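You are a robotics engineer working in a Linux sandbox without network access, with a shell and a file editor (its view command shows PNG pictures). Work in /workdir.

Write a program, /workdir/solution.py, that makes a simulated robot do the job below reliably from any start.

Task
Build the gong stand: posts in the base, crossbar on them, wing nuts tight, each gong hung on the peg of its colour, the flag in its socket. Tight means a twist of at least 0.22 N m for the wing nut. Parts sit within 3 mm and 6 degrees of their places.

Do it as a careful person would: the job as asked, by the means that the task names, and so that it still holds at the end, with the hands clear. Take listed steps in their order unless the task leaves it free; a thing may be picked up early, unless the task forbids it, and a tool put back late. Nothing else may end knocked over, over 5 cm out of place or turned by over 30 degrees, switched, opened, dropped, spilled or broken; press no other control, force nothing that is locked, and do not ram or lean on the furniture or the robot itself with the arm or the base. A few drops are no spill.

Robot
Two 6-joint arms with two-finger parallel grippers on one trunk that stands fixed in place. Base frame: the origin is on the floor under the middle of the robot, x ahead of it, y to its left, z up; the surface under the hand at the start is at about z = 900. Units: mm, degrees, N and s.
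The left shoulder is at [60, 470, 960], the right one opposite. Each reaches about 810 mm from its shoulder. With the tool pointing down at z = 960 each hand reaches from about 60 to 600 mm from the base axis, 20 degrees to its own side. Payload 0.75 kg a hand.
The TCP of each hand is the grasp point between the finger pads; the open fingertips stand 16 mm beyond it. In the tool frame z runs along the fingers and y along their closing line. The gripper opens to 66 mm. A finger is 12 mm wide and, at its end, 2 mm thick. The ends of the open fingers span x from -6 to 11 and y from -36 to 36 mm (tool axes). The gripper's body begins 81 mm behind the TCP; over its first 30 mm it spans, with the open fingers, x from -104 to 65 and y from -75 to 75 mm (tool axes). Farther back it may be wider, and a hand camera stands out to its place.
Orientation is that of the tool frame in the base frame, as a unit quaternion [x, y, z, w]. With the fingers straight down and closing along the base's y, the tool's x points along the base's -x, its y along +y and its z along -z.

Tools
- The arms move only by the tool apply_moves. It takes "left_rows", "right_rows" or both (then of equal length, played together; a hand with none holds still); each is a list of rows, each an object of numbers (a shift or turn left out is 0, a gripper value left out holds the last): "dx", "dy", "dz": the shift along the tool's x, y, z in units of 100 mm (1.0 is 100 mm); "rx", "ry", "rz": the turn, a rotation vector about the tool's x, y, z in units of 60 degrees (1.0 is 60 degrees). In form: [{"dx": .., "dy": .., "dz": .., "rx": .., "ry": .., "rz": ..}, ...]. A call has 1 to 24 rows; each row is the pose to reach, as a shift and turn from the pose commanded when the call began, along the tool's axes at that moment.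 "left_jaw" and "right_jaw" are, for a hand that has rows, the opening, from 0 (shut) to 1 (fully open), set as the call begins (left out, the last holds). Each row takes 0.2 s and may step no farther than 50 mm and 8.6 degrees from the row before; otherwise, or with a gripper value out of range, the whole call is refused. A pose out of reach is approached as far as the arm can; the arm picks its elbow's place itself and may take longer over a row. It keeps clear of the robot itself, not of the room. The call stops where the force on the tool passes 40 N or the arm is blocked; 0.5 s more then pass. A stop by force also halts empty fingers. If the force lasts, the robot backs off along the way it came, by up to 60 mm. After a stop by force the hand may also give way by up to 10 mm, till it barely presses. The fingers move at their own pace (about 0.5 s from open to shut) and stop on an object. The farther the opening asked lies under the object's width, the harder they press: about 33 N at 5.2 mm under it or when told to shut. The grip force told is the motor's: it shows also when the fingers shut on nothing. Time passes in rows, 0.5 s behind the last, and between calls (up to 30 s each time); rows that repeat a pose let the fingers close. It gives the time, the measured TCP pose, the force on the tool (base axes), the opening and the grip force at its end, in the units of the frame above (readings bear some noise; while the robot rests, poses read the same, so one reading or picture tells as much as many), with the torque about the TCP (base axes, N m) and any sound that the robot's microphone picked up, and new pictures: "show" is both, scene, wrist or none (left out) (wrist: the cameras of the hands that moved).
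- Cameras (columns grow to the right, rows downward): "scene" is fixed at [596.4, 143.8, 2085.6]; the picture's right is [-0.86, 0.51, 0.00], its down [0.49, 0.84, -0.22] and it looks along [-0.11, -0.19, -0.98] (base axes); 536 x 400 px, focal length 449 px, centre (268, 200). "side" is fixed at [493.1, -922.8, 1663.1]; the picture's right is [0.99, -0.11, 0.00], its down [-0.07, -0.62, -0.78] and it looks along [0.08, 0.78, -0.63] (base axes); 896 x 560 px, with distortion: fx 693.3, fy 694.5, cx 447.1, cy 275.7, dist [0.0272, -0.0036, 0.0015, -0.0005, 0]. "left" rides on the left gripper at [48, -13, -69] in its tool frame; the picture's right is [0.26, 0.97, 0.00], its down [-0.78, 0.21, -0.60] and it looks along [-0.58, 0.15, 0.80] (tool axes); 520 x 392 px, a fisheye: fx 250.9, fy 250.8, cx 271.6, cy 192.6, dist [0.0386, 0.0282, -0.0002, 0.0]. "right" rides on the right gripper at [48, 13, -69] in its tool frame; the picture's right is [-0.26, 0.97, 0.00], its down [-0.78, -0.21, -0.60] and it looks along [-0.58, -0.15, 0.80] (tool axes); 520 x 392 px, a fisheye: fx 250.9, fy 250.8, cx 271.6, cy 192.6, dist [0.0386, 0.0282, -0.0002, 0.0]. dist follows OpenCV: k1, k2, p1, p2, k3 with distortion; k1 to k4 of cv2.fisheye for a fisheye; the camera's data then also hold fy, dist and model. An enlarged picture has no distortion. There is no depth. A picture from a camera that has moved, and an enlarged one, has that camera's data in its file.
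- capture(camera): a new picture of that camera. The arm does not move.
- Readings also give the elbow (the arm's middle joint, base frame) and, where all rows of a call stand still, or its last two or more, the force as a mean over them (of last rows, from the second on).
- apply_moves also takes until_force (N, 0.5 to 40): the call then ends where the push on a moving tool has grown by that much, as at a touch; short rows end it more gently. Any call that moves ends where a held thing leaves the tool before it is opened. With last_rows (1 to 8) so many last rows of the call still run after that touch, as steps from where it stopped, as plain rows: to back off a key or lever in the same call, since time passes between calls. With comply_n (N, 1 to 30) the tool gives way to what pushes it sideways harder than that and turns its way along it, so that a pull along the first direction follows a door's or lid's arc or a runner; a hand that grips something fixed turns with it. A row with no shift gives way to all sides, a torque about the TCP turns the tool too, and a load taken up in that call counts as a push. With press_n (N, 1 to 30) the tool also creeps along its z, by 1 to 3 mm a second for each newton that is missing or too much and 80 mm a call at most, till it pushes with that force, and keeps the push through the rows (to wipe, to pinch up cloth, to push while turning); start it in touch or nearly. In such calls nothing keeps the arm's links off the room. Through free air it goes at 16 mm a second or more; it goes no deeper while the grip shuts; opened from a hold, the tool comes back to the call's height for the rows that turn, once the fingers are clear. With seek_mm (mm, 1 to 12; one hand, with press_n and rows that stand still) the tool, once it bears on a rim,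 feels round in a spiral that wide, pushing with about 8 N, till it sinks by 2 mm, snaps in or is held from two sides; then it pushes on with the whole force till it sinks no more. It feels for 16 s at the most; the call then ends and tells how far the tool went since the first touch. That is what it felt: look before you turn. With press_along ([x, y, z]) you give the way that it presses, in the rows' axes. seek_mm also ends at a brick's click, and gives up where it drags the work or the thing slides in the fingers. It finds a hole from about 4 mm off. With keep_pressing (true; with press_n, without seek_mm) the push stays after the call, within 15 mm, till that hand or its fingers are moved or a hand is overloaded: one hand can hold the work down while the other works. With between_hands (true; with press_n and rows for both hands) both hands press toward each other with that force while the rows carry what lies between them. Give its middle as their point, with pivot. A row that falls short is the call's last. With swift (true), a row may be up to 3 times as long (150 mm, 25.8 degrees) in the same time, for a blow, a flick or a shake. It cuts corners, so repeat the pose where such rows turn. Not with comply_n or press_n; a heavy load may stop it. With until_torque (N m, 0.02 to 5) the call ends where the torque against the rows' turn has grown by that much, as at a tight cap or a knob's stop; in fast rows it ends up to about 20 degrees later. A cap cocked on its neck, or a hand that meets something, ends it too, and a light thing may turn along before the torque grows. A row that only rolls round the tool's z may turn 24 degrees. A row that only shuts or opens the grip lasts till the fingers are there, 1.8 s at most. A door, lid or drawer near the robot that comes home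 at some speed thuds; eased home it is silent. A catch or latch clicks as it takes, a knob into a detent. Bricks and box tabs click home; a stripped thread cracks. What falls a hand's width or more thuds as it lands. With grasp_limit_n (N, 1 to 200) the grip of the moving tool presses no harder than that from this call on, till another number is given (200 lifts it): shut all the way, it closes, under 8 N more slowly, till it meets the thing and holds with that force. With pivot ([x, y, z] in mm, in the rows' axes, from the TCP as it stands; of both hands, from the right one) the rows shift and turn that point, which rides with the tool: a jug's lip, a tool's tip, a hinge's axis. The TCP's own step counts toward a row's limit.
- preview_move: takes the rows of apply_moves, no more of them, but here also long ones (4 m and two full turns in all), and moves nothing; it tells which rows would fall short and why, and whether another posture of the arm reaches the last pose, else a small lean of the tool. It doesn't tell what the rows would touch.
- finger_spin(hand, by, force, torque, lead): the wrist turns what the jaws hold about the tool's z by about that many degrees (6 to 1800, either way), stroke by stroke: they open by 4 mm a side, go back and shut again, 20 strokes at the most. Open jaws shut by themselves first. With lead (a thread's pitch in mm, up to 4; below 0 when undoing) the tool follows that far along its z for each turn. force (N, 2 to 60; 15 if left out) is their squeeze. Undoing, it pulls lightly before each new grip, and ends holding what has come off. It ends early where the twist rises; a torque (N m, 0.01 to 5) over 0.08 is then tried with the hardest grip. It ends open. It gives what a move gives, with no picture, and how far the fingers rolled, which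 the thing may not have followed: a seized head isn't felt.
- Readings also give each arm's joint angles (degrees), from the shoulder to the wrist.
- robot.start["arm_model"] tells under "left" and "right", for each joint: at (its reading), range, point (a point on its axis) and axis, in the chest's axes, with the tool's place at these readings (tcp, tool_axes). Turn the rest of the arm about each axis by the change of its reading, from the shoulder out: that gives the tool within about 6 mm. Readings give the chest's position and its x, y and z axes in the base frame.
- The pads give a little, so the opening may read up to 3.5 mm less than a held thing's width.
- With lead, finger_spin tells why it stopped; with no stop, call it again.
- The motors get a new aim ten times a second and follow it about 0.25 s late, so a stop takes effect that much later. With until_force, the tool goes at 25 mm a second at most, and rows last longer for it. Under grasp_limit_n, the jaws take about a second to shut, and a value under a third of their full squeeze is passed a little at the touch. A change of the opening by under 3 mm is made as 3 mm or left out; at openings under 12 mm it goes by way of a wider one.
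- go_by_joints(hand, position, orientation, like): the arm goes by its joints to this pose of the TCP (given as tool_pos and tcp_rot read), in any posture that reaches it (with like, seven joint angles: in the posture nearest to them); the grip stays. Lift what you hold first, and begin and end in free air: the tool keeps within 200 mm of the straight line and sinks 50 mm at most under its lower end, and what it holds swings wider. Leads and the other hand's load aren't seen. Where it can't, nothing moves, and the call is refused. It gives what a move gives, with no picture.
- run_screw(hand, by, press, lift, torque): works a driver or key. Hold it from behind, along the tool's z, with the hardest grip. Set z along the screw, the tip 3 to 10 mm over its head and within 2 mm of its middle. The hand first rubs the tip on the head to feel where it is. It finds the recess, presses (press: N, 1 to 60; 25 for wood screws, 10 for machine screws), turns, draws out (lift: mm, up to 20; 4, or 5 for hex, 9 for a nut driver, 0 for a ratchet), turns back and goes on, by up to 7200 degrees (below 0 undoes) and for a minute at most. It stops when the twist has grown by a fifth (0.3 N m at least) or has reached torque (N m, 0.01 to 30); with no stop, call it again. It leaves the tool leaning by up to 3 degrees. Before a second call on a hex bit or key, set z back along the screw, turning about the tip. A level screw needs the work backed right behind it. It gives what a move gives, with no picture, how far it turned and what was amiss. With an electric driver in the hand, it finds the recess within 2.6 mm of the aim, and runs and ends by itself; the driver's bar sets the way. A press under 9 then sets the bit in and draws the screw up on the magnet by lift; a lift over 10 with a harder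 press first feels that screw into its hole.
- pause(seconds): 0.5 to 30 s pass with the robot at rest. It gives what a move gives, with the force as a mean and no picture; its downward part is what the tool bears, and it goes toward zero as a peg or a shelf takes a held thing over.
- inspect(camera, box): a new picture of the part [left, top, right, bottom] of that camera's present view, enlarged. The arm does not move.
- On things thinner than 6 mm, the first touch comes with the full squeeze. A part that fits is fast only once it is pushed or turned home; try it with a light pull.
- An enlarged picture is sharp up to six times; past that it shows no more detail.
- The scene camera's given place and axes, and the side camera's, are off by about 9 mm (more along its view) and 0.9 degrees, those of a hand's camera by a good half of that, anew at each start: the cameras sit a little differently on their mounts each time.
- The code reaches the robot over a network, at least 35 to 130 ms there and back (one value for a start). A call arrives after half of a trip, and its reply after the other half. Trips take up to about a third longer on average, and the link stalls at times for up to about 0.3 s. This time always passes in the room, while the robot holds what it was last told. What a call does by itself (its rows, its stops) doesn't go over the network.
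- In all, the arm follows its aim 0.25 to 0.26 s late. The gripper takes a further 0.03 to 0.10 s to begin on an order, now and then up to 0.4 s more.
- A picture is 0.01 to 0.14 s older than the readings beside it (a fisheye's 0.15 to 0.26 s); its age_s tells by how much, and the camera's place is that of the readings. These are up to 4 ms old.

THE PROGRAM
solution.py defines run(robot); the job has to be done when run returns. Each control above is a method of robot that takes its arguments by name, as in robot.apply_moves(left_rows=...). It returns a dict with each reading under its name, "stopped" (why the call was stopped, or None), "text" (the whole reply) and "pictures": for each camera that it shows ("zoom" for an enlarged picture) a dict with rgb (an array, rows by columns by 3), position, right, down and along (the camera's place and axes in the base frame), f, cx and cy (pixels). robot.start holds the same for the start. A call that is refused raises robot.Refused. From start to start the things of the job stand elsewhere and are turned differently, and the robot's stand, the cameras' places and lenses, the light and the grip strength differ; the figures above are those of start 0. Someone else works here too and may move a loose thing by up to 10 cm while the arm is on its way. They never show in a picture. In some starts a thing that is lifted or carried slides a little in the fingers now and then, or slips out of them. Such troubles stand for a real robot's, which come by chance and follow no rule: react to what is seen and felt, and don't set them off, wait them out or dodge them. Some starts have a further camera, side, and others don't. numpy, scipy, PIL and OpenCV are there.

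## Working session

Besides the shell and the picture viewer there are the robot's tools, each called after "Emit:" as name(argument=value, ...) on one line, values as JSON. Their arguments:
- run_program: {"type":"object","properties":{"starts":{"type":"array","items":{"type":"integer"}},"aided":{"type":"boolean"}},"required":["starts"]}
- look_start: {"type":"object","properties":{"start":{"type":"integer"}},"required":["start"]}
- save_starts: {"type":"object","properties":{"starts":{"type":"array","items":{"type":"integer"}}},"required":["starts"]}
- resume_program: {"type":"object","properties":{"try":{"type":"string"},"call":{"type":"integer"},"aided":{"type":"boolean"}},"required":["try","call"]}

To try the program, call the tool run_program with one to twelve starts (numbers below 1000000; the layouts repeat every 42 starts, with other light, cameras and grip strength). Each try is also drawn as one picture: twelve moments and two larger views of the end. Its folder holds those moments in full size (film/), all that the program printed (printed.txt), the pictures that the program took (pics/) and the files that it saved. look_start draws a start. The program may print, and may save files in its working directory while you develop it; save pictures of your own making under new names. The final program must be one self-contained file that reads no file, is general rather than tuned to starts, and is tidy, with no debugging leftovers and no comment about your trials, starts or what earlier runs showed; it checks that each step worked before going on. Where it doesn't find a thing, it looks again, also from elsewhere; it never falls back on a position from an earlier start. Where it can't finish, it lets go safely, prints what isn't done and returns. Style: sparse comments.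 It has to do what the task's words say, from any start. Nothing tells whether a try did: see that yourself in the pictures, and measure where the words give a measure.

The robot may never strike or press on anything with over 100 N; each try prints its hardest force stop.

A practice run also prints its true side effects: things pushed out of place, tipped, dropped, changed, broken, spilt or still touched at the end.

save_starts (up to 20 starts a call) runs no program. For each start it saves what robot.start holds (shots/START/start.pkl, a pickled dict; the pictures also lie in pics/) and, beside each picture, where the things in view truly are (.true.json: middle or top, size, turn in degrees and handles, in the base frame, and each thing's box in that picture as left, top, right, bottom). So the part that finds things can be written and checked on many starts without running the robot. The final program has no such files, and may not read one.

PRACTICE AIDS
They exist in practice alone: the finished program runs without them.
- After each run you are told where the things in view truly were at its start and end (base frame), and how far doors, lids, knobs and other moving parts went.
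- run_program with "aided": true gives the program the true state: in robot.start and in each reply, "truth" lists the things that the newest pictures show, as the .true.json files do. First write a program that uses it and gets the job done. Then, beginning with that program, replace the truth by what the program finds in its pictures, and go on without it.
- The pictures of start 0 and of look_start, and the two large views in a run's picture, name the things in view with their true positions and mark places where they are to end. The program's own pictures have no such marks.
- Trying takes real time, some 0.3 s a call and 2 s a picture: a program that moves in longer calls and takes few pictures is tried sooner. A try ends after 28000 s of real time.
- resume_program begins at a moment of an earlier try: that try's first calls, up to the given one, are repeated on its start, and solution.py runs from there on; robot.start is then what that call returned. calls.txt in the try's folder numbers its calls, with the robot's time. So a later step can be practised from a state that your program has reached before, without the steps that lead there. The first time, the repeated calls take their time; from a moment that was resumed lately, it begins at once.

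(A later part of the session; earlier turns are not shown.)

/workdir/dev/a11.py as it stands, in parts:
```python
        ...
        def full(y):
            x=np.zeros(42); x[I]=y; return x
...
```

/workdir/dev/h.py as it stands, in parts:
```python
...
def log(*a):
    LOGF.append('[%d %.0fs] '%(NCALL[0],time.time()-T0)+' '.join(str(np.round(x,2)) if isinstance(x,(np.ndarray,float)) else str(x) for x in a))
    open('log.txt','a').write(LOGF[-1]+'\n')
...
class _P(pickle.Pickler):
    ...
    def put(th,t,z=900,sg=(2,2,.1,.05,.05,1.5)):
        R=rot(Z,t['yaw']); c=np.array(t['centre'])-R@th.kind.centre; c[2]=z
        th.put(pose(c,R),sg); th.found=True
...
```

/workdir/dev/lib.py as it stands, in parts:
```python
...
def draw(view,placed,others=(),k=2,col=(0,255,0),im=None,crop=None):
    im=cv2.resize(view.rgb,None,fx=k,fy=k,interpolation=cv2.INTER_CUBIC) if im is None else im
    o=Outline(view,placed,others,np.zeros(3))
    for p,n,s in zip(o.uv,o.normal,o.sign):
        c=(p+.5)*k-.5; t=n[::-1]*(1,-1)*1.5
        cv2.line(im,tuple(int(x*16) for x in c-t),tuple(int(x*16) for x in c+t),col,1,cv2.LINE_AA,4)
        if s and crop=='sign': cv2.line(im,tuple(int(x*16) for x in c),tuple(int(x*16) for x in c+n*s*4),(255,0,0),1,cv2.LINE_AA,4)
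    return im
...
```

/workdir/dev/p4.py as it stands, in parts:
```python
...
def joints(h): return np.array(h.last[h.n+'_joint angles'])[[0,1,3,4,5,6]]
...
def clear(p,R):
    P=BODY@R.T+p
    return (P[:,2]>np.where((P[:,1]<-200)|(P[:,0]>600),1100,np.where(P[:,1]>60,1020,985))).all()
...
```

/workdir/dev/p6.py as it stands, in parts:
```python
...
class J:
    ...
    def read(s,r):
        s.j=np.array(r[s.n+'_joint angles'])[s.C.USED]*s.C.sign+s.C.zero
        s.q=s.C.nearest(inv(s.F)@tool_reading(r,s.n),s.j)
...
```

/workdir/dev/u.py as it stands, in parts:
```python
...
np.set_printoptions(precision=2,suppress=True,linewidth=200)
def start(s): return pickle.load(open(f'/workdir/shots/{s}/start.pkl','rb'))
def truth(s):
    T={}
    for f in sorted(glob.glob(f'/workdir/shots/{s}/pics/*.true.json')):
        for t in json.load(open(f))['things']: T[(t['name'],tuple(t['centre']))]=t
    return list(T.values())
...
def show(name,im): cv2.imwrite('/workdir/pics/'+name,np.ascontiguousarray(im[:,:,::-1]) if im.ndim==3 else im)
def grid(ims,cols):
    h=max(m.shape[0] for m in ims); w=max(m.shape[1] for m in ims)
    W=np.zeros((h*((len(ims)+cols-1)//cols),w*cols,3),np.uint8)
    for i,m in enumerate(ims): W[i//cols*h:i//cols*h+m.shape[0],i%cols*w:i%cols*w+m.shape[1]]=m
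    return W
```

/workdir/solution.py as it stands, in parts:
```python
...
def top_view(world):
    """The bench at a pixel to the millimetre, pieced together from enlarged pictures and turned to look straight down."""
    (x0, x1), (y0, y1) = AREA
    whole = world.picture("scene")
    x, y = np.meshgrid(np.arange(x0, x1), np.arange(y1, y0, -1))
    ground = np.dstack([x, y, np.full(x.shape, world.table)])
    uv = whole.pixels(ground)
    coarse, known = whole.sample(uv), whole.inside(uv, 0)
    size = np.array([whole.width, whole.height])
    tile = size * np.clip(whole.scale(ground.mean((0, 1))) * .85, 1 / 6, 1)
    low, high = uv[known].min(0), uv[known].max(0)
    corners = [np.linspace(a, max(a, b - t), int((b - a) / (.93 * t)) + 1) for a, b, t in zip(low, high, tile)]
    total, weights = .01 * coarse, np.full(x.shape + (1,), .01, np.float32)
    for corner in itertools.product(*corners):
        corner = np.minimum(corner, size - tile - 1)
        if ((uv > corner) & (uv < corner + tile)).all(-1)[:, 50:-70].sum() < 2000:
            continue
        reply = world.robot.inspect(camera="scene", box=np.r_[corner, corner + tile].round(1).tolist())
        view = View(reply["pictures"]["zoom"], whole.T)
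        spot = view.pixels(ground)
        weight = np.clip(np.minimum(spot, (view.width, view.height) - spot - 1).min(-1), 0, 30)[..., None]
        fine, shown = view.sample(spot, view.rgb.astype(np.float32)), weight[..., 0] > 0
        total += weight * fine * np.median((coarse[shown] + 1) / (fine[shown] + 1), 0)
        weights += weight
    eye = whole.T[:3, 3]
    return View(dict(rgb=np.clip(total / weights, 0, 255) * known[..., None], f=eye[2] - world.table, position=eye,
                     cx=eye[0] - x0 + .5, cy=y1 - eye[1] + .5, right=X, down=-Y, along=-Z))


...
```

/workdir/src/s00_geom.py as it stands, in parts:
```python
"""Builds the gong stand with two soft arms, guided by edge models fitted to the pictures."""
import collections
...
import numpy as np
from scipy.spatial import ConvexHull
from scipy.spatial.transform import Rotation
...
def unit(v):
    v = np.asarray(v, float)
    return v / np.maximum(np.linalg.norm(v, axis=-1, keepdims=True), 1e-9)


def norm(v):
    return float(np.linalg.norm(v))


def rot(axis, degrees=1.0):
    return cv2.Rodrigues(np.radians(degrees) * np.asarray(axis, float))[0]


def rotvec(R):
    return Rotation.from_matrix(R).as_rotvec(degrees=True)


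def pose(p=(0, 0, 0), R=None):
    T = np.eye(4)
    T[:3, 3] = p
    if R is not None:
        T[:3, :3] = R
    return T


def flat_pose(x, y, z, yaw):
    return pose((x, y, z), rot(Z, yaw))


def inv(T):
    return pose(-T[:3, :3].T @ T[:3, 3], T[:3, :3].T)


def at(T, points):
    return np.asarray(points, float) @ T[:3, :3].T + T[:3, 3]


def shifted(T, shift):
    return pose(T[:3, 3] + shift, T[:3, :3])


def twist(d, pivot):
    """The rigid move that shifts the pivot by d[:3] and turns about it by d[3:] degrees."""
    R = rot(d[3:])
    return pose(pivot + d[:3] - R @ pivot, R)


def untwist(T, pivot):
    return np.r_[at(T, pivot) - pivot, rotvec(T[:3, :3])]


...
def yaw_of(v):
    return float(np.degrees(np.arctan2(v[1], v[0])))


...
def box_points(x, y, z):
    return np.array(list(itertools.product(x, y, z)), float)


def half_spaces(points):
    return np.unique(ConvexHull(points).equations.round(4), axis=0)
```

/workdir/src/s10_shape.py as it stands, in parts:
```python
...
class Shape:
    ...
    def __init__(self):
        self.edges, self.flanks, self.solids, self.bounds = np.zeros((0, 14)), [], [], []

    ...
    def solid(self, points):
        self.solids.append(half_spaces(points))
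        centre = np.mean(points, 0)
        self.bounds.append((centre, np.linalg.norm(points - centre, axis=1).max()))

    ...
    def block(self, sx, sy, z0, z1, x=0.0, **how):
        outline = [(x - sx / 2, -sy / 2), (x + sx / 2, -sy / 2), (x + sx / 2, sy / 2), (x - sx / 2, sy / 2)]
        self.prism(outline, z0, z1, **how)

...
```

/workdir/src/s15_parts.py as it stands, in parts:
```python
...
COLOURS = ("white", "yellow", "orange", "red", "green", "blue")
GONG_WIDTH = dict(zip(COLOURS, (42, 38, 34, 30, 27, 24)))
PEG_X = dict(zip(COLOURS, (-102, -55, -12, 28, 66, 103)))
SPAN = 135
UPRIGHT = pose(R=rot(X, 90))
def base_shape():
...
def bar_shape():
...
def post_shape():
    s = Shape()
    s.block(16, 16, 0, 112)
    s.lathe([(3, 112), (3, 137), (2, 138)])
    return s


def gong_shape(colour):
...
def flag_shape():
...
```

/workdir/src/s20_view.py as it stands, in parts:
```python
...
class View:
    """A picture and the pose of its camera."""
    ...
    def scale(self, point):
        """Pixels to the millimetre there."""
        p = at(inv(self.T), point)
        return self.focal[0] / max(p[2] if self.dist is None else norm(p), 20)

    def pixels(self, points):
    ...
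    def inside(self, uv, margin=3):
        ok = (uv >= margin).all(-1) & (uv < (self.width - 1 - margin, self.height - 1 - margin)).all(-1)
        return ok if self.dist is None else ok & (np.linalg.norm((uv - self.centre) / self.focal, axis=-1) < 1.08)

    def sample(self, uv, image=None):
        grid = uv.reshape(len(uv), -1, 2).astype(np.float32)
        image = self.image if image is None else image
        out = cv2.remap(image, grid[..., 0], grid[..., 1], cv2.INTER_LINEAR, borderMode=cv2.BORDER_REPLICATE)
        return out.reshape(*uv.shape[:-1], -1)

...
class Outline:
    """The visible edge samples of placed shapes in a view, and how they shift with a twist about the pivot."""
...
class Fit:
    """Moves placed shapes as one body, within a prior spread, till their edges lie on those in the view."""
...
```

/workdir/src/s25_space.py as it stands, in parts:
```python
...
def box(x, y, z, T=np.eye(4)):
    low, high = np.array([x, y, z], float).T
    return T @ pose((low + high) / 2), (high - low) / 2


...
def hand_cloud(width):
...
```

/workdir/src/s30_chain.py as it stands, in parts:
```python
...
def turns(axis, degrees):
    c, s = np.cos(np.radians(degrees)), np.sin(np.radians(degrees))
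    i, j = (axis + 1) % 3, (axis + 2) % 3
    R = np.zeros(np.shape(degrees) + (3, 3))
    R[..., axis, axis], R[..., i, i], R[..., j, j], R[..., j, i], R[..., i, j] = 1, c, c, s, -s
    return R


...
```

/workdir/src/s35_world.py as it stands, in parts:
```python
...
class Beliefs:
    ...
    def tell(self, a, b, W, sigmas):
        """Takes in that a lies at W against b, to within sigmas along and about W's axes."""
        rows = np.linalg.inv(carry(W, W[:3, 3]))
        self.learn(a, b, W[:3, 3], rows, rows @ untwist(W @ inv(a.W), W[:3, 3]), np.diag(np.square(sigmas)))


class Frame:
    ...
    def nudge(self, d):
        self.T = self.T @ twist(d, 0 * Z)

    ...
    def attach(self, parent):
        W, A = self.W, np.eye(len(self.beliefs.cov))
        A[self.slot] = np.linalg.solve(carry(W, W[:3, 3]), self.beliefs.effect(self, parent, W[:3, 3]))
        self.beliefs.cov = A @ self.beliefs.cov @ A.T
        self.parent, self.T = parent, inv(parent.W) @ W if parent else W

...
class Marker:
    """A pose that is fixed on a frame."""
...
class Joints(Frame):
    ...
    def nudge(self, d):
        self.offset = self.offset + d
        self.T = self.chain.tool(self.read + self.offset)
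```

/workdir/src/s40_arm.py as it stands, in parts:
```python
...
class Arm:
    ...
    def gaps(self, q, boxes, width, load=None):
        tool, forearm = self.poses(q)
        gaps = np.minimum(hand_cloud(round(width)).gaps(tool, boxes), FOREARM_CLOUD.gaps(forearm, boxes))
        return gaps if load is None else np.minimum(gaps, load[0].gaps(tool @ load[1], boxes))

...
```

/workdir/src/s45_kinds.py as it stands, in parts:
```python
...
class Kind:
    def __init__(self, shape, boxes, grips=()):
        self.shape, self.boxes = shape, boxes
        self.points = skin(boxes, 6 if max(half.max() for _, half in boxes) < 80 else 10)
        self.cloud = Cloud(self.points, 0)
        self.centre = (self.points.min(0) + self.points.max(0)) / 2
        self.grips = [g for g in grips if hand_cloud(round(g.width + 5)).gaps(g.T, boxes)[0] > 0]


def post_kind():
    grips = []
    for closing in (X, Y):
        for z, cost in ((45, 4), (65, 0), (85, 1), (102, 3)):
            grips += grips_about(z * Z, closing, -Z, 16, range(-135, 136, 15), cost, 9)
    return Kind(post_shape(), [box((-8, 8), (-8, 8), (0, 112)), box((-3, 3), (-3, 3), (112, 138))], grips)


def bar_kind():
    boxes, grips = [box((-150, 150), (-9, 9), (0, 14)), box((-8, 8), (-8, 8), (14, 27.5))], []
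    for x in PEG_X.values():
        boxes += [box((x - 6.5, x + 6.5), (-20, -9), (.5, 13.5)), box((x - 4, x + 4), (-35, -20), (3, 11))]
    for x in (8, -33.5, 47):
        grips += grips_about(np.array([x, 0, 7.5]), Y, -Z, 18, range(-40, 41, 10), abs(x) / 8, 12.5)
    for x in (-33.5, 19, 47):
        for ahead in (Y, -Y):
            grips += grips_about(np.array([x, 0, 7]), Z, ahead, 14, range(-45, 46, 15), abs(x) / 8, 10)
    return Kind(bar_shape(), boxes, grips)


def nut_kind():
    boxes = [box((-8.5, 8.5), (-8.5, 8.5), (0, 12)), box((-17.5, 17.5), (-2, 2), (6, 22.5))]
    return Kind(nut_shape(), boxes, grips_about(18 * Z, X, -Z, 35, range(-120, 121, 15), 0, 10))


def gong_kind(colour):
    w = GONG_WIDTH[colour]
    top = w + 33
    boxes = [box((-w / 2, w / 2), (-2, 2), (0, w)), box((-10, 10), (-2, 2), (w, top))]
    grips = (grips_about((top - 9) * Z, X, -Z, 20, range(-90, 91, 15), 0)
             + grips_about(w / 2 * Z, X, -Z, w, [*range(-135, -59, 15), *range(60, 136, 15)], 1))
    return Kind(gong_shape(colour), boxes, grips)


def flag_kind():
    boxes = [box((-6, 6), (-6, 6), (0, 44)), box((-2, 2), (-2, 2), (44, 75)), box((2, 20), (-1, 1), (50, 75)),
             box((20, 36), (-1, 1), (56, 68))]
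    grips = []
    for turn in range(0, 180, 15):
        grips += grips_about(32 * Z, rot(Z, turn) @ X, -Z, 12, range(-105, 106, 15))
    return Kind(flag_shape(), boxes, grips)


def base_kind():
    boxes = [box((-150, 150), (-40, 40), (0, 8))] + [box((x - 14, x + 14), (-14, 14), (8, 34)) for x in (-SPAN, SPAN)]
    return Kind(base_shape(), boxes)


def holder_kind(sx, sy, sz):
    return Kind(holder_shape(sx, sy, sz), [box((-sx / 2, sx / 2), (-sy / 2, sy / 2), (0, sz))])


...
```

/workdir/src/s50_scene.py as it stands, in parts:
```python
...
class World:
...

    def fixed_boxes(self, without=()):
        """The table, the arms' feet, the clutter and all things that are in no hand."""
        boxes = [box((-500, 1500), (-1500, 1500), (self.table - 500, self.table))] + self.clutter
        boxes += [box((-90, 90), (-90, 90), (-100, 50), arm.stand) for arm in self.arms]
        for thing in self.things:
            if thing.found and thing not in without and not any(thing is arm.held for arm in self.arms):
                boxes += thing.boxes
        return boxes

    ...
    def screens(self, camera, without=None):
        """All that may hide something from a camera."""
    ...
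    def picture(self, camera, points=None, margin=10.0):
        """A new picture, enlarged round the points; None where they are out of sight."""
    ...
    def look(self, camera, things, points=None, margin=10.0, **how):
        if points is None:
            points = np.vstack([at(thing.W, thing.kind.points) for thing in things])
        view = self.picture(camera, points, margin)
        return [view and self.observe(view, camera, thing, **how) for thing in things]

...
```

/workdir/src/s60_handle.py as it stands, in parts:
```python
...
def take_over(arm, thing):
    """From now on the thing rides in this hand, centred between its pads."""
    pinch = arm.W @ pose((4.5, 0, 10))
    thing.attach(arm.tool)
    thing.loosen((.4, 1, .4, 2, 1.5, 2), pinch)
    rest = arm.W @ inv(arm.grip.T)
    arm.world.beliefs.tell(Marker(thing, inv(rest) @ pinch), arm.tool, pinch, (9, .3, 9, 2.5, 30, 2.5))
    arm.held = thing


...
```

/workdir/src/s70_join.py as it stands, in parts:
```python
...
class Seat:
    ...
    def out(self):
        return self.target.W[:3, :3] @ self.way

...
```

View /workdir/pics/m.png

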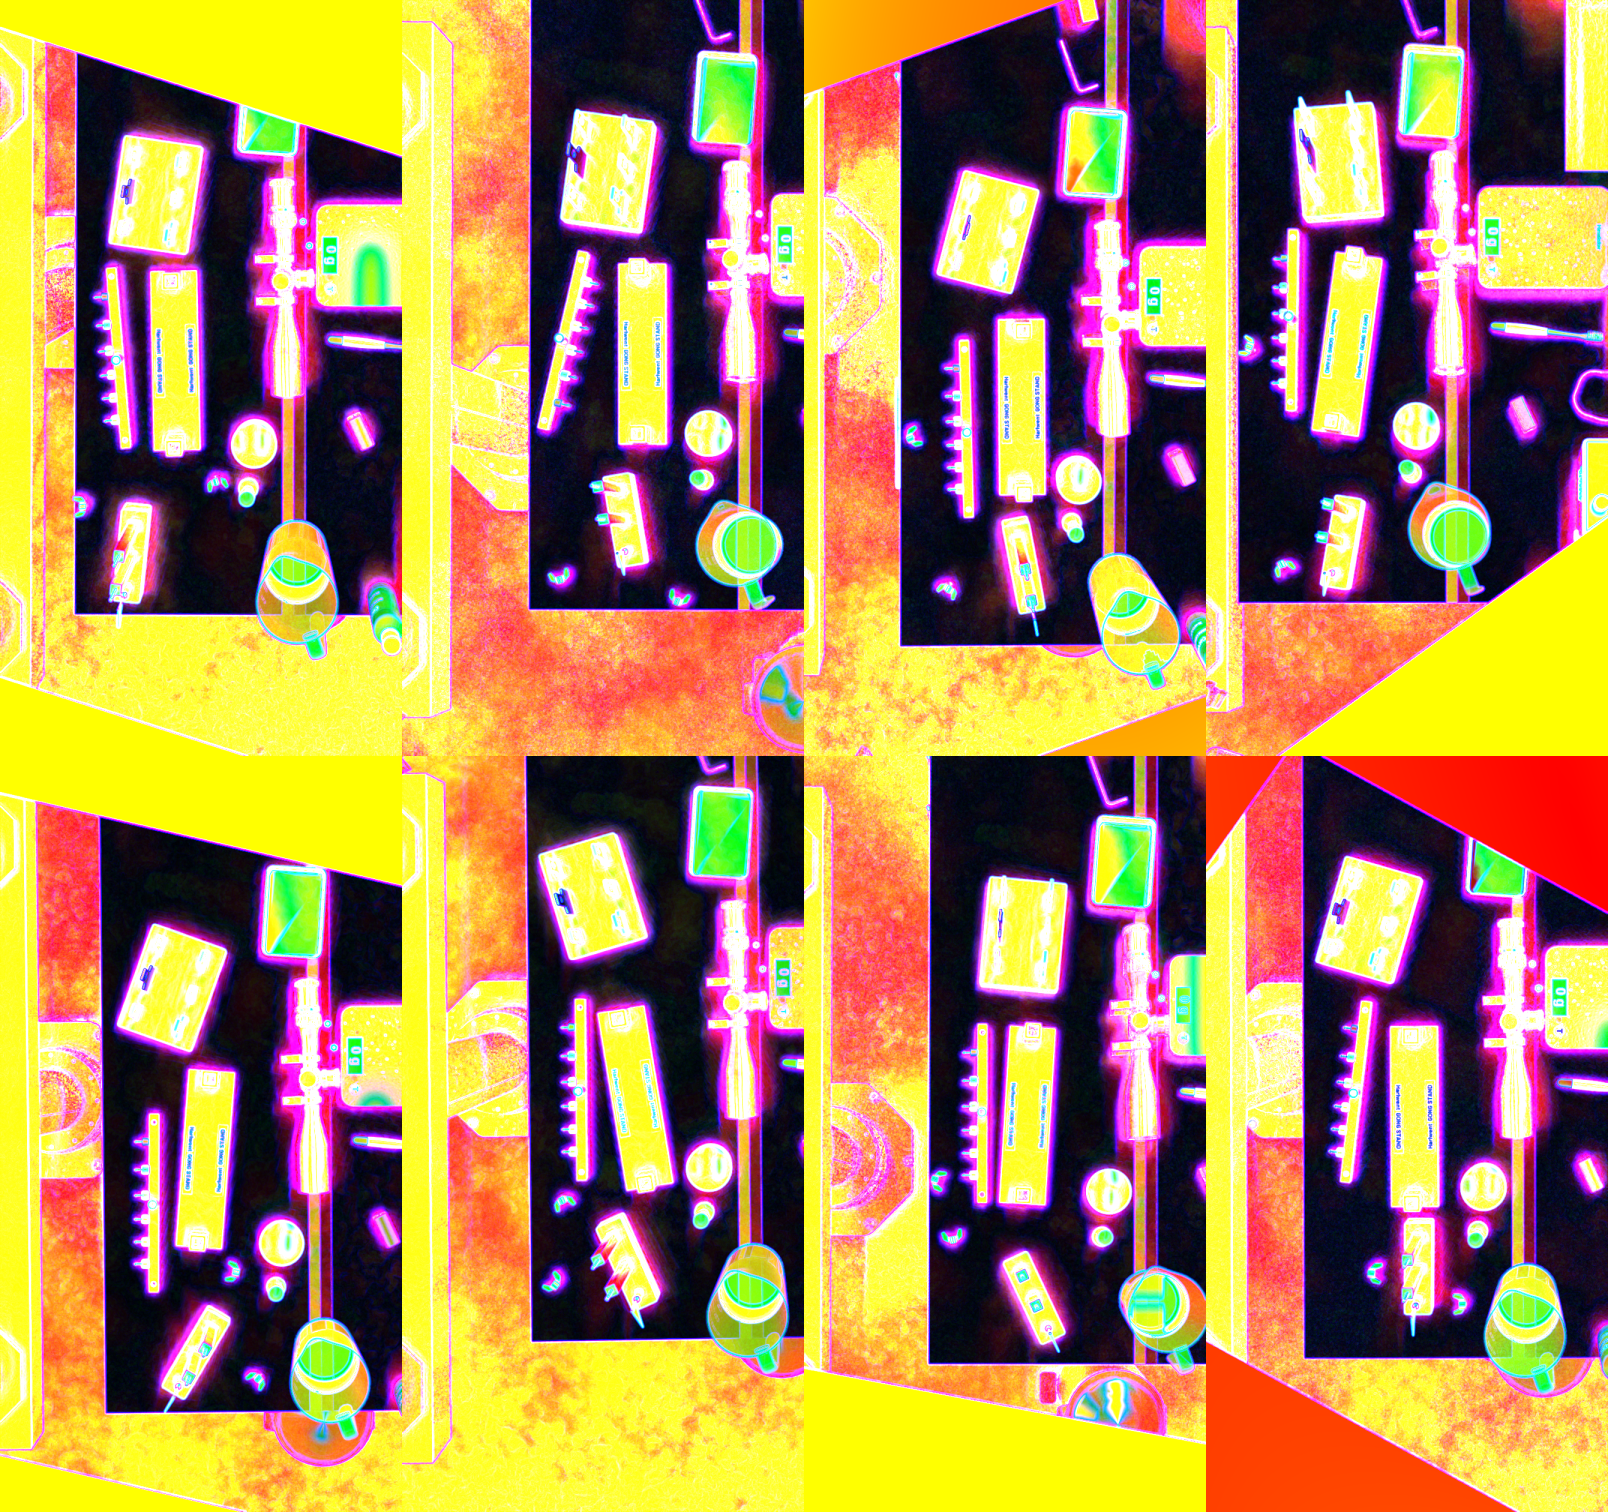

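```bash
cd /workdir; python3 - <<'EOF'
import re
def sub(f,a,b,n=1):
    s=open(f).read(); assert a in s,(f,a); open(f,'w').write(s.replace(a,b,n))
sub('src/s10_shape.py','''        self.edges, self.flanks, self.solids, self.bounds = np.zeros((0, 14)), [], [], []''','''        self.edges, self.flanks, self.hulls, self.solids, self.bounds = np.zeros((0, 14)), [], [], [], []''')
sub('src/s10_shape.py','''        self.solids.append(half_spaces(points))
''','''        self.hulls.append(np.array(points, float))
        self.solids.append(half_spaces(points))
''')
sub('src/s00_geom.py','from scipy.spatial import ConvexHull','from scipy.optimize import linear_sum_assignment\nfrom scipy.spatial import ConvexHull')
sub('src/s15_parts.py','''GONG_WIDTH = dict(zip(COLOURS, (42, 38, 34, 30, 27, 24)))
PEG_X = dict(zip(COLOURS, (-102, -55, -12, 28, 66, 103)))
''','''TINTS = np.array([(.95, .95, 1), (.9, .75, .2), (.95, .45, .15), (.75, .18, .2), (.25, .6, .35), (.2, .35, .8)])
GONG_WIDTH = dict(zip(COLOURS, (42, 38, 34, 30, 27, 24)))
PEGS = (-102, -55, -12, 28, 66, 103)
GONG_SLOTS = [pose((x, y, 5)) for x in (-58, 0, 58) for y in (-38, 38)]
''')
sub('src/s15_parts.py','PEG_X.values()','PEGS')
sub('src/s45_kinds.py','PEG_X.values()','PEGS')
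sub('src/s15_parts.py','''    s.block(16, 16, 0, 112)
''','''    s.block(16, 16, 2, 112)
''')
sub('src/s45_kinds.py','''    def __init__(self, shape, boxes, grips=()):
        self.shape, self.boxes = shape, boxes
''','''    """Its looks, its room, its grips and the ways it can rest, each as a turn about its x axis."""

    def __init__(self, shape, boxes, grips=(), rests=(0,), paint="odd"):
        self.shape, self.boxes, self.paint = shape, boxes, paint
''')
sub('src/s45_kinds.py','''        self.grips = [g for g in grips if hand_cloud(round(g.width + 5)).gaps(g.T, boxes)[0] > 0]
''','''        self.grips = [g for g in grips if hand_cloud(round(g.width + 5)).gaps(g.T, boxes)[0] > 0]
        self.size = norm(np.ptp(self.points, axis=0))
        turned = [pose(-R @ self.centre, R) for R in turns(0, np.array(rests))]
        self.rests = [shifted(T, -Z * at(T, self.points)[:, 2].min()) for T in turned]
''')
sub('src/s45_kinds.py','(112, 138))], grips)','(112, 138))], grips,\n                (90, 0))')
sub('src/s45_kinds.py','return Kind(bar_shape(), boxes, grips)','return Kind(bar_shape(), boxes, grips, (0, -90), "dark")')
sub('src/s45_kinds.py','range(-120, 121, 15), 0, 10))','range(-120, 121, 15), 0, 10), (90, 0, 180))')
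sub('src/s45_kinds.py','return Kind(gong_shape(colour), boxes, grips)','return Kind(gong_shape(colour), boxes, grips, (90,))')
sub('src/s45_kinds.py','return Kind(flag_shape(), boxes, grips)','return Kind(flag_shape(), boxes, grips, (90, -90))')
sub('src/s45_kinds.py','return Kind(base_shape(), boxes)','return Kind(base_shape(), boxes, paint="dark")')
sub('src/s45_kinds.py','(0, sz))])','(0, sz))], paint="wood")')
EOF
cat > src/s55_survey.py <<'EOF'
# ---------------------------------------------------------------- finding things from above

AREA = (150, 820), (-660, 600)


def top_view(world, camera):
    """The bench at a pixel to the millimetre, pieced together from enlarged pictures and turned to look straight down."""
    (x0, x1), (y0, y1) = AREA
    whole = world.picture(camera)
    x, y = np.meshgrid(np.arange(x0, x1), np.arange(y1, y0, -1))
    ground = np.dstack([x, y, np.full(x.shape, world.table)])
    uv = whole.pixels(ground)
    coarse, known = whole.sample(uv), whole.inside(uv, 0)
    total, weights = .01 * coarse, np.full(x.shape + (1,), .01, np.float32)
    size = np.array([whole.width, whole.height])
    tile = size * np.clip(whole.scale(ground.mean((0, 1))) * .85, 1 / 6, 1)
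    low, high = uv[known].min(0), uv[known].max(0)
    corners = [np.linspace(a, max(a, b - t), int((b - a) / (.93 * t)) + 1) for a, b, t in zip(low, high, tile)]
    for corner in itertools.product(*corners) if camera == "scene" else ():
        corner = np.minimum(corner, size - tile - 1)
        if ((uv > corner) & (uv < corner + tile)).all(-1)[:, 50:-70].sum() < 2000:
            continue
        reply = world.robot.inspect(camera=camera, box=np.r_[corner, corner + tile].round(1).tolist())
        view = View(reply["pictures"]["zoom"], whole.T)
        spot = view.pixels(ground)
        weight = np.clip(np.minimum(spot, (view.width, view.height) - spot - 1).min(-1), 0, 30)[..., None]
        fine, shown = view.sample(spot, view.rgb.astype(np.float32)), weight[..., 0] > 0
        total += weight * fine * np.median((coarse[shown] + 1) / (fine[shown] + 1), 0)
        weights += weight
    eye = whole.T[:3, 3]
    return View(dict(rgb=np.clip(total / weights, 1, 255) * known[..., None], f=eye[2] - world.table, position=eye,
                     cx=eye[0] - x0 + .5, cy=y1 - eye[1] + .5, right=X, down=-Y, along=-Z))


def disc(width):
    return cv2.getStructuringElement(cv2.MORPH_ELLIPSE, (width, width))


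def painted(size, hulls):
    mask = np.zeros(size, np.uint8)
    for uv in hulls:
        cv2.fillConvexPoly(mask, cv2.convexHull(np.clip(uv, -5000, 5000).round().astype(np.int32)), 1)
    return mask


class Survey:
    """What stands out from the bench's own colour in a view from above."""

    def __init__(self, world, camera="scene"):
        self.world, self.camera, self.view = world, camera, top_view(world, camera)
        image = self.view.image + 1
        steep = np.linalg.norm([cv2.Sobel(np.log(image + 20), cv2.CV_32F, *d, scale=1 / 8) for d in ((1, 0), (0, 1))],
                               axis=0).max(2)
        grey = image.mean(2)
        plain = (cv2.blur(steep, (7, 7)) < .008) & (grey > .75 * np.percentile(grey[grey > 1.5], 90))
        v, u = np.indices(grey.shape) / 500
        terms = np.dstack([u ** i * v ** j for i in range(3) for j in range(3 - i)])
        ratio = image / np.median(image[plain], 0)
        for slack in (.15, .1, .06):
            bare = plain & (np.abs(ratio - 1).max(2) < slack)
            few = bare[::5, ::5]
            ratio = image / np.maximum(terms @ np.linalg.lstsq(terms[::5, ::5][few], image[::5, ::5][few], None)[0], 30)
        self.ratio, level = ratio, ratio.mean(2)
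        bare = cv2.morphologyEx(bare.astype(np.uint8), cv2.MORPH_OPEN, np.ones((21, 21)))
        self.bench = painted(grey.shape, [np.argwhere(bare)[:, ::-1]]) if bare.any() else bare
        self.paints = {"odd": np.max([np.abs(level - 1) / .2 - .9, np.ptp(ratio, axis=2) / level / .07 - .7,
                                      steep / .03 - .5], 0),
                       "dark": (.65 - ratio.max(2)) / .15,
                       "wood": (ratio[..., 0] - ratio[..., 2]) / level / .2 - 1}

    def ground(self, uv, height=0.0):
        eye, view = self.view.T[:3, 3], self.view
        return np.r_[eye[:2] + (uv - view.centre) * (1, -1) * (1 - height / view.focal[0]), self.world.table]

    def covered(self, placed):
        return painted(self.bench.shape, [self.view.pixels(at(T, hull)) for shape, T in placed for hull in shape.hulls])

    def guesses(self, thing, rests, others):
        """Resting poses whose silhouette matches a patch of the thing's paint, the best first."""
        kind = thing.kind
        cell, step = int(np.clip(kind.size / 60, 2, 4)), int(np.clip(900 / kind.size, 3, 15))
        like = np.clip(self.paints[kind.paint], 0, 1) * self.bench
        like = np.where(cv2.dilate(self.covered(others), disc(5)), .25, like).astype(np.float32)
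        like = cv2.resize(like, None, fx=1 / cell, fy=1 / cell, interpolation=cv2.INTER_AREA)
        poses, half = [pose(R=rot(Z, a)) @ rest for rest in rests for a in range(0, 360, step)], kind.size / 2 + 16
        scores = []
        for T in poses:
            body = painted(2 * [2 * int(half / cell) + 1],
                           [at(T, hull)[:, :2] * (1, -1) / cell + int(half / cell) for hull in kind.shape.hulls])
            rim = cv2.dilate(body, disc(2 * (13 // cell) + 1)) - cv2.dilate(body, disc(2 * (4 // cell) + 1))
            scores.append(cv2.filter2D(like, -1, body / body.sum() - rim / rim.sum(), borderType=cv2.BORDER_CONSTANT))
        scores = np.array(scores)
        best = scores.max(0)
        peaks = np.argwhere((best >= cv2.dilate(best, disc(15))) & (best > max(.25, .5 * best.max())))
        shifts = box_points(*2 * [range(-6, 7, 2)], [0], [0], [0], [-step / 3, 0, step / 3])
        found = []
        for v, u in sorted(peaks, key=lambda p: -best[tuple(p)])[:6]:
            near = scores[:, max(v - 2, 0):v + 3, max(u - 2, 0):u + 3].reshape(len(poses), -1).max(1)
            for k in np.argsort(-near)[:40]:
                if near[k] < best[v, u] - .2:
                    break
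                spot = self.ground((np.array([u, v]) + .5) * cell - .5, at(poses[k], kind.centre)[2])
                W = shifted(poses[k], spot)
                line = Outline(self.view, [(kind.shape, W)], others, spot)
                if line.weight.sum() > 14:
                    marks = line.scores(shifts, 2)
                    found.append((marks.max() + near[k] / 2, twist(shifts[marks.argmax()], spot) @ W))
        return [W for _, W in sorted(found, key=lambda row: -row[0])]

    def fit(self, thing, W, others, sigmas=(3, 3, .5, 1, 1, 5)):
        pivot = at(W, thing.kind.centre)
        fit = Fit(self.view, [(thing.kind.shape, W)], np.diag(np.square(sigmas)), pivot, others)
        return fit.quality, twist(fit.d, pivot) @ W

    def find(self, thing, rests=None):
        """Looks for a thing lying on the bench, and believes it where a closer picture agrees."""
        world = self.world
        thing.found = False
        others = world.screens(self.camera)
        fits = [self.fit(thing, W, others) for W in self.guesses(thing, rests or thing.kind.rests, others)[:6]]
        for quality, W in sorted(fits, key=lambda row: -row[0])[:3]:
            if quality > .45:
                thing.put(W, (2, 2, 3, 1, 1, 2), world.cameras[self.camera], pose(at(W, thing.kind.centre)))
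                thing.attach(None)
                world.rest_on_table(thing)
                if world.look(self.camera, [thing], least=.5)[0]:
                    thing.found = True
                    return True
        return False

    def match_colours(self, patches):
        """The colour of each of six patches, given as solids, no colour twice."""
        seen = [self.ratio[painted(self.bench.shape, [self.view.pixels(points)]) > 0] for points in patches]
        hues = unit(TINTS)
        misses = [np.percentile(np.linalg.norm(unit(pixels)[:, None] - hues, axis=2), 20, axis=0) for pixels in seen]
        self.dbg = seen, misses
        return [COLOURS[k] for k in linear_sum_assignment(np.square(misses))[1]]

    def clutter(self):
        """Boxes round all else on the bench; their heights can't be seen, so what is broad counts as tall."""
        world, cell = self.world, 12
        own = cv2.dilate(self.covered(world.screens(self.camera)), disc(25))
        odd = ((self.paints["odd"] > .6) & (own == 0) & (cv2.erode(self.bench, disc(9)) > 0)).astype(np.uint8)
        odd = cv2.morphologyEx(cv2.morphologyEx(odd, cv2.MORPH_CLOSE, disc(9)), cv2.MORPH_OPEN, disc(5))
        boxes = []
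        broad = cv2.morphologyEx(odd, cv2.MORPH_OPEN, disc(91))
        for mask, height, strip in ((odd, 62, 2 * cell), (cv2.dilate(broad, disc(21)), 170, 4 * cell)):
            for top in range(0, len(mask), strip):
                ends = np.flatnonzero(np.diff(np.r_[0, mask[top:top + strip].any(0), 0]))
                for left, right in ends.reshape(-1, 2):
                    rows = top + np.flatnonzero(mask[top:top + strip, left:right].any(1))
                    a, b = self.ground((left, rows[-1])), self.ground((right, rows[0]))
                    boxes.append(box((a[0], b[0]), (a[1] - .5, b[1] + .5), (world.table, world.table + height)))
        return boxes
EOF
python3 - <<'EOF'
def sub(f,a,b,n=1):
    s=open(f).read(); assert a in s,(f,a); open(f,'w').write(s.replace(a,b,n))
sub('/workdir/src/s50_scene.py','''    def fixed_boxes(''','''    def rest_on_table(self, thing):
        """Takes in that a thing lies in the nearest of its resting poses."""
        W, centre = thing.W, thing.centre
        rest = max(thing.kind.rests, key=lambda T: T[2, :3] @ W[2, :3])
        spot = flat_pose(*centre[:2], self.table, yaw_of(W[:3, 0]))
        firm = thing.kind.paint != "odd"
        self.beliefs.tell(Marker(thing, inv(W) @ W @ inv(rest)), None, spot,
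                          (99, 99, .1, .05, .05, 99) if firm else (99, 99, .5, 3, 5, 99))

    def fixed_boxes(''')
sub('/workdir/src/s50_scene.py','inv(W) @ W @ inv(rest)','inv(rest)')
EOF
cd dev; cat > b2.py <<'EOF'
from lib import *
import time,sys
def fake(s,f):
    global top_view
    class Rb: start=pickle.load(open(f'/workdir/shots/{s}/start.pkl','rb'))
    w=World(Rb); v=View(pickle.load(open(f,'rb')))
    import lib; lib.top_view=lambda *a: v
    for a in w.arms: a.joints.read=np.array([25.0*a.side,-14,96,0,95,0]); a.joints.nudge(0)
    w.look=lambda *a,**k:[True]
    w.rest_on_table=lambda t:None
    return w,v
if __name__=='__main__':
  ims=[]
  for f in sorted(glob.glob(sys.argv[1])):
    s=int(f.split('start')[1].split('/')[0]); w,v=fake(s,f); S=Survey(w); T=truth(s); out=[]
    fit0=S.fit; Q=[]
    def fit(*a,**k): r=fit0(*a,**k); Q.append((round(r[0],2),r[1])); return r
    S.fit=fit
    for th in (w.base,w.bar,w.gong_holder,w.post_holder,*w.nuts):
        t=time.time(); Q.clear(); ok=S.find(th)
        same=[q for q,W in Q if norm(W[:3,3]-th.W[:3,3])<4 and norm(rotvec(W[:3,:3].T@th.W[:3,:3]))<12]
        oth=[q for q,W in Q if not(norm(W[:3,3]-th.W[:3,3])<4 and norm(rotvec(W[:3,:3].T@th.W[:3,:3]))<12)]
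        out.append('%s %.2f/%.2f %.0fs'%('ok' if ok else 'NO',max(same+[0]),max(oth+[0]),time.time()-t))
    print(s,' | '.join(out))
    print('  ',S.match_colours([at(w.bar.W,box_points((x-4,x+4),(-18,-11),(10,13))) for x in PEGS]), S.match_colours([at(w.gong_holder.W@G,box_points((-9,9),(-2,2),(15,55))) for G in GONG_SLOTS]))
    im=draw(v,[(t.kind.shape,t.W) for t in w.things if t.found],k=1)
    bs=S.clutter()
    for B,h in bs:
        a,b=(v.pixels(np.r_[(B[:3,3]+k*h)[:2],900]).astype(int) for k in(-1,1)); cv2.rectangle(im,tuple(a),tuple(b),(255,0,0) if h[2]>50 else (0,0,255),1)
    ims.append(im)
  show('m.png',cv2.resize(grid(ims,4),None,fx=.7,fy=.7,interpolation=cv2.INTER_AREA))
EOF
python3 b2.py '../runs/023*/top.pkl'
```

```text
Traceback (most recent call last):
  File "/workdir/dev/b2.py", line 20, in <module>
    t=time.time(); Q.clear(); ok=S.find(th)
                                 ~~~~~~^^^^
  File "/workdir/src/s55_survey.py", line 120, in find
    fits = [self.fit(thing, W, others) for W in self.guesses(thing, rests or thing.kind.rests, others)[:6]]
                                                ~~~~~~~~~~~~^^^^^^^^^^^^^^^^^^^^^^^^^^^^^^^^^^^^^^^^^^
  File "/workdir/src/s55_survey.py", line 95, in guesses
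    shifts = box_points(*2 * [range(-6, 7, 2)], [0], [0], [0], [-step / 3, 0, step / 3])
TypeError: box_points() takes 3 positional arguments but 6 were given
```

View /workdir/pics/m.png

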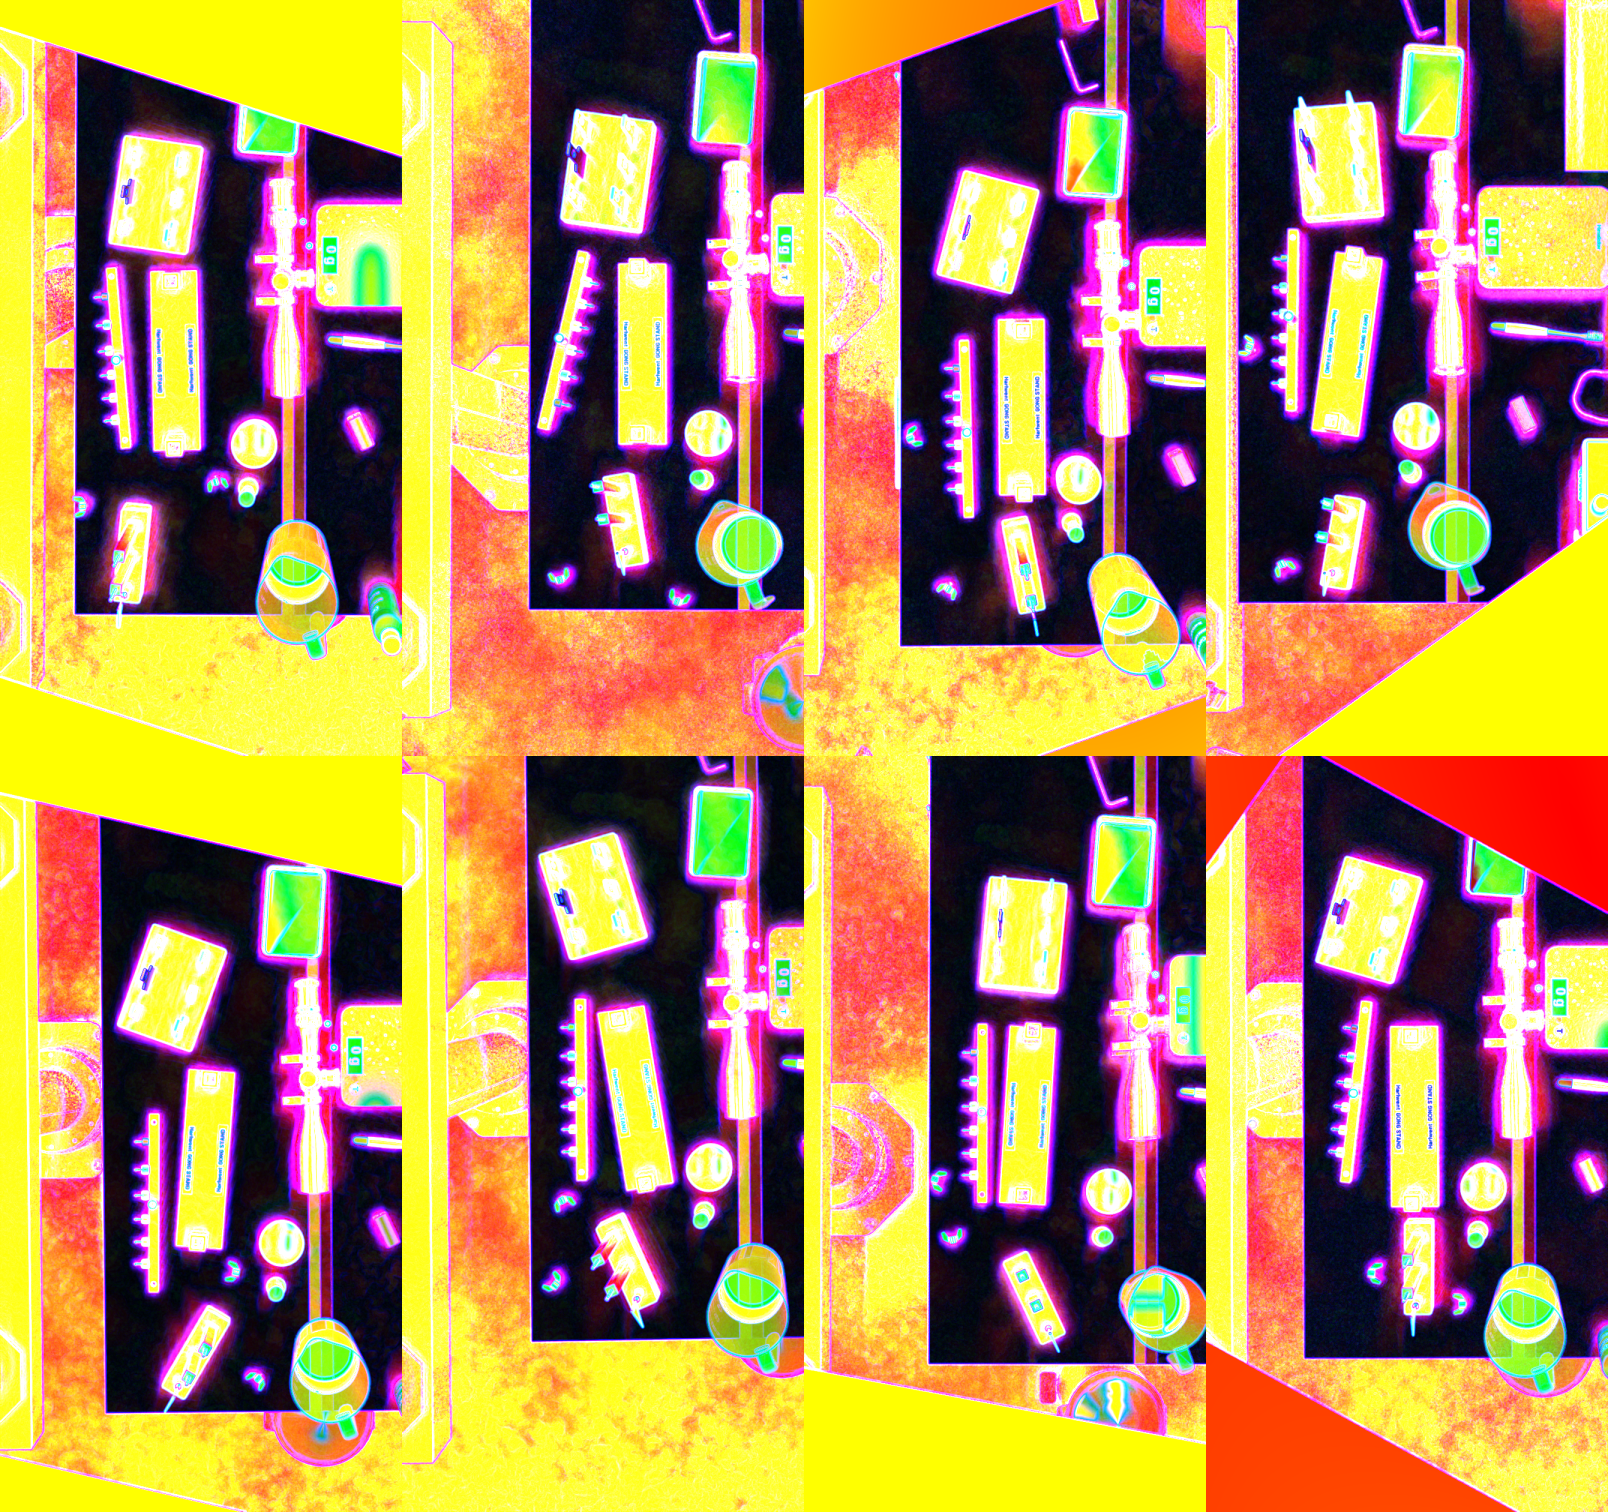

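```bash
cd /workdir; cat > dev/ed.py <<'EOF'
import glob
def sub(f,a,b,n=1):
    f=glob.glob('/workdir/src/s%s*'%f)[0] if f[0]!='/' else f
    s=open(f).read(); assert a in s,(f,a); open(f,'w').write(s.replace(a,b,n))
EOF
cd dev; python3 -c "
from ed import *
sub('00','''def box_points(x, y, z):
    return np.array(list(itertools.product(x, y, z)), float)''','''def box_points(*sides):
    return np.array(list(itertools.product(*sides)), float)''')
"; python3 b2.py '../runs/023*/top.pkl'
```

```text
12 ok 0.85/0.85 2s | ok 0.63/0.43 1s | ok 0.81/0.81 1s | ok 0.80/0.80 1s | ok 0.77/0.73 1s | ok 0.73/0.58 1s
   ['blue', 'green', 'white', 'red', 'orange', 'yellow'] ['red', 'orange', 'white', 'green', 'blue', 'yellow']
14 ok 0.90/0.90 2s | ok 0.85/0.45 3s | ok 0.92/0.92 1s | ok 0.85/0.85 1s | ok 0.79/0.78 1s | ok 0.78/0.60 1s
   ['white', 'yellow', 'orange', 'red', 'green', 'blue'] ['red', 'orange', 'white', 'green', 'blue', 'yellow']
17 ok 0.78/0.78 1s | ok 0.54/0.34 2s | ok 0.55/0.54 1s | ok 0.70/0.70 1s | ok 0.71/0.69 1s | ok 0.69/0.56 1s
   ['blue', 'orange', 'white', 'red', 'yellow', 'green'] ['yellow', 'blue', 'green', 'white', 'orange', 'red']
20 ok 0.83/0.83 2s | ok 0.85/0.45 2s | ok 0.87/0.87 1s | ok 0.90/0.90 1s | ok 0.78/0.75 1s | ok 0.75/0.53 1s
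   ['white', 'yellow', 'orange', 'red', 'green', 'blue'] ['red', 'orange', 'white', 'green', 'blue', 'yellow']
25 ok 0.85/0.85 1s | NO 0.00/0.42 1s | ok 0.70/0.70 1s | ok 0.69/0.69 1s | ok 0.79/0.72 1s | ok 0.72/0.57 1s
   ['blue', 'white', 'red', 'yellow', 'green', 'orange'] ['yellow', 'blue', 'green', 'white', 'orange', 'red']
4 ok 0.83/0.83 1s | NO 0.00/0.43 1s | ok 0.90/0.90 1s | ok 0.83/0.83 1s | ok 0.79/0.74 1s | ok 0.74/0.55 1s
   ['green', 'blue', 'white', 'yellow', 'orange', 'red'] ['red', 'orange', 'white', 'green', 'blue', 'yellow']
7 ok 0.89/0.89 1s | ok 0.77/0.32 1s | ok 0.73/0.72 1s | ok 0.72/0.72 1s | ok 0.84/0.77 1s | ok 0.77/0.61 1s
   ['white', 'yellow', 'orange', 'red', 'green', 'blue'] ['red', 'orange', 'white', 'green', 'blue', 'yellow']
9 ok 0.80/0.80 1s | ok 0.63/0.43 1s | ok 0.85/0.85 1s | ok 0.84/0.84 1s | ok 0.73/0.72 1s | ok 0.72/0.57 1s
   ['blue', 'red', 'green', 'white', 'yellow', 'orange'] ['red', 'orange', 'white', 'green', 'blue', 'yellow']
```

```bash
cd /workdir/dev; python3 -c "
from ed import *
sub('45','(0, -90), \"dark\")','(0, -90))')
sub('55','sigmas=(3, 3, .5, 1, 1, 5)','sigmas=(3, 3, 6, 1, 1, 4)')
sub('55','''        return [W for _, W in sorted(found, key=lambda row: -row[0])]
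''','''        distinct = []
        for _, W in sorted(found, key=lambda row: -row[0]):
            if all(np.abs(untwist(W @ inv(V), V[:3, 3])).max() > 12 for V in distinct):
                distinct.append(W)
        return distinct
''')
sub('50','firm = thing.kind.paint != \"odd\"','firm = thing.kind.size > 150')
"; python3 b2.py '../runs/023*/top.pkl'
```

```text
12 ok 0.86/0.86 2s | ok 0.88/0.62 2s | ok 0.86/0.86 1s | ok 0.80/0.80 1s | ok 0.77/0.73 2s | ok 0.73/0.47 2s
   ['white', 'yellow', 'orange', 'red', 'green', 'blue'] ['red', 'orange', 'white', 'green', 'blue', 'yellow']
14 ok 0.90/0.90 2s | ok 0.85/0.60 2s | ok 0.93/0.93 1s | ok 0.85/0.85 1s | ok 0.79/0.78 2s | ok 0.78/0.59 2s
   ['white', 'yellow', 'orange', 'red', 'green', 'blue'] ['yellow', 'blue', 'green', 'white', 'orange', 'red']
17 ok 0.86/0.86 1s | ok 0.80/0.55 2s | ok 0.88/0.88 1s | ok 0.71/0.71 1s | ok 0.71/0.69 2s | ok 0.70/0.55 2s
   ['white', 'yellow', 'orange', 'red', 'green', 'blue'] ['yellow', 'blue', 'green', 'white', 'orange', 'red']
20 ok 0.85/0.85 2s | ok 0.84/0.61 2s | ok 0.87/0.87 1s | ok 0.91/0.91 1s | ok 0.77/0.75 2s | ok 0.75/0.56 2s
   ['white', 'yellow', 'orange', 'red', 'green', 'blue'] ['red', 'orange', 'white', 'green', 'blue', 'yellow']
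25 ok 0.91/0.91 1s | ok 0.84/0.60 2s | ok 0.87/0.87 1s | ok 0.68/0.68 1s | ok 0.79/0.73 2s | ok 0.72/0.61 2s
   ['white', 'yellow', 'orange', 'red', 'green', 'blue'] ['red', 'orange', 'white', 'green', 'blue', 'yellow']
4 ok 0.81/0.81 1s | ok 0.89/0.64 2s | ok 0.90/0.90 1s | ok 0.83/0.83 1s | ok 0.79/0.74 2s | ok 0.74/0.53 2s
   ['white', 'yellow', 'orange', 'red', 'green', 'blue'] ['red', 'orange', 'white', 'green', 'blue', 'yellow']
7 ok 0.93/0.93 1s | ok 0.78/0.55 2s | ok 0.90/0.90 1s | ok 0.73/0.73 1s | ok 0.85/0.78 2s | ok 0.78/0.62 2s
   ['white', 'yellow', 'orange', 'red', 'green', 'blue'] ['red', 'orange', 'white', 'green', 'blue', 'yellow']
9 ok 0.87/0.87 1s | ok 0.88/0.64 2s | ok 0.90/0.90 1s | ok 0.84/0.84 1s | ok 0.73/0.71 2s | ok 0.71/0.55 2s
   ['white', 'yellow', 'orange', 'red', 'green', 'blue'] ['yellow', 'blue', 'green', 'white', 'orange', 'red']
```

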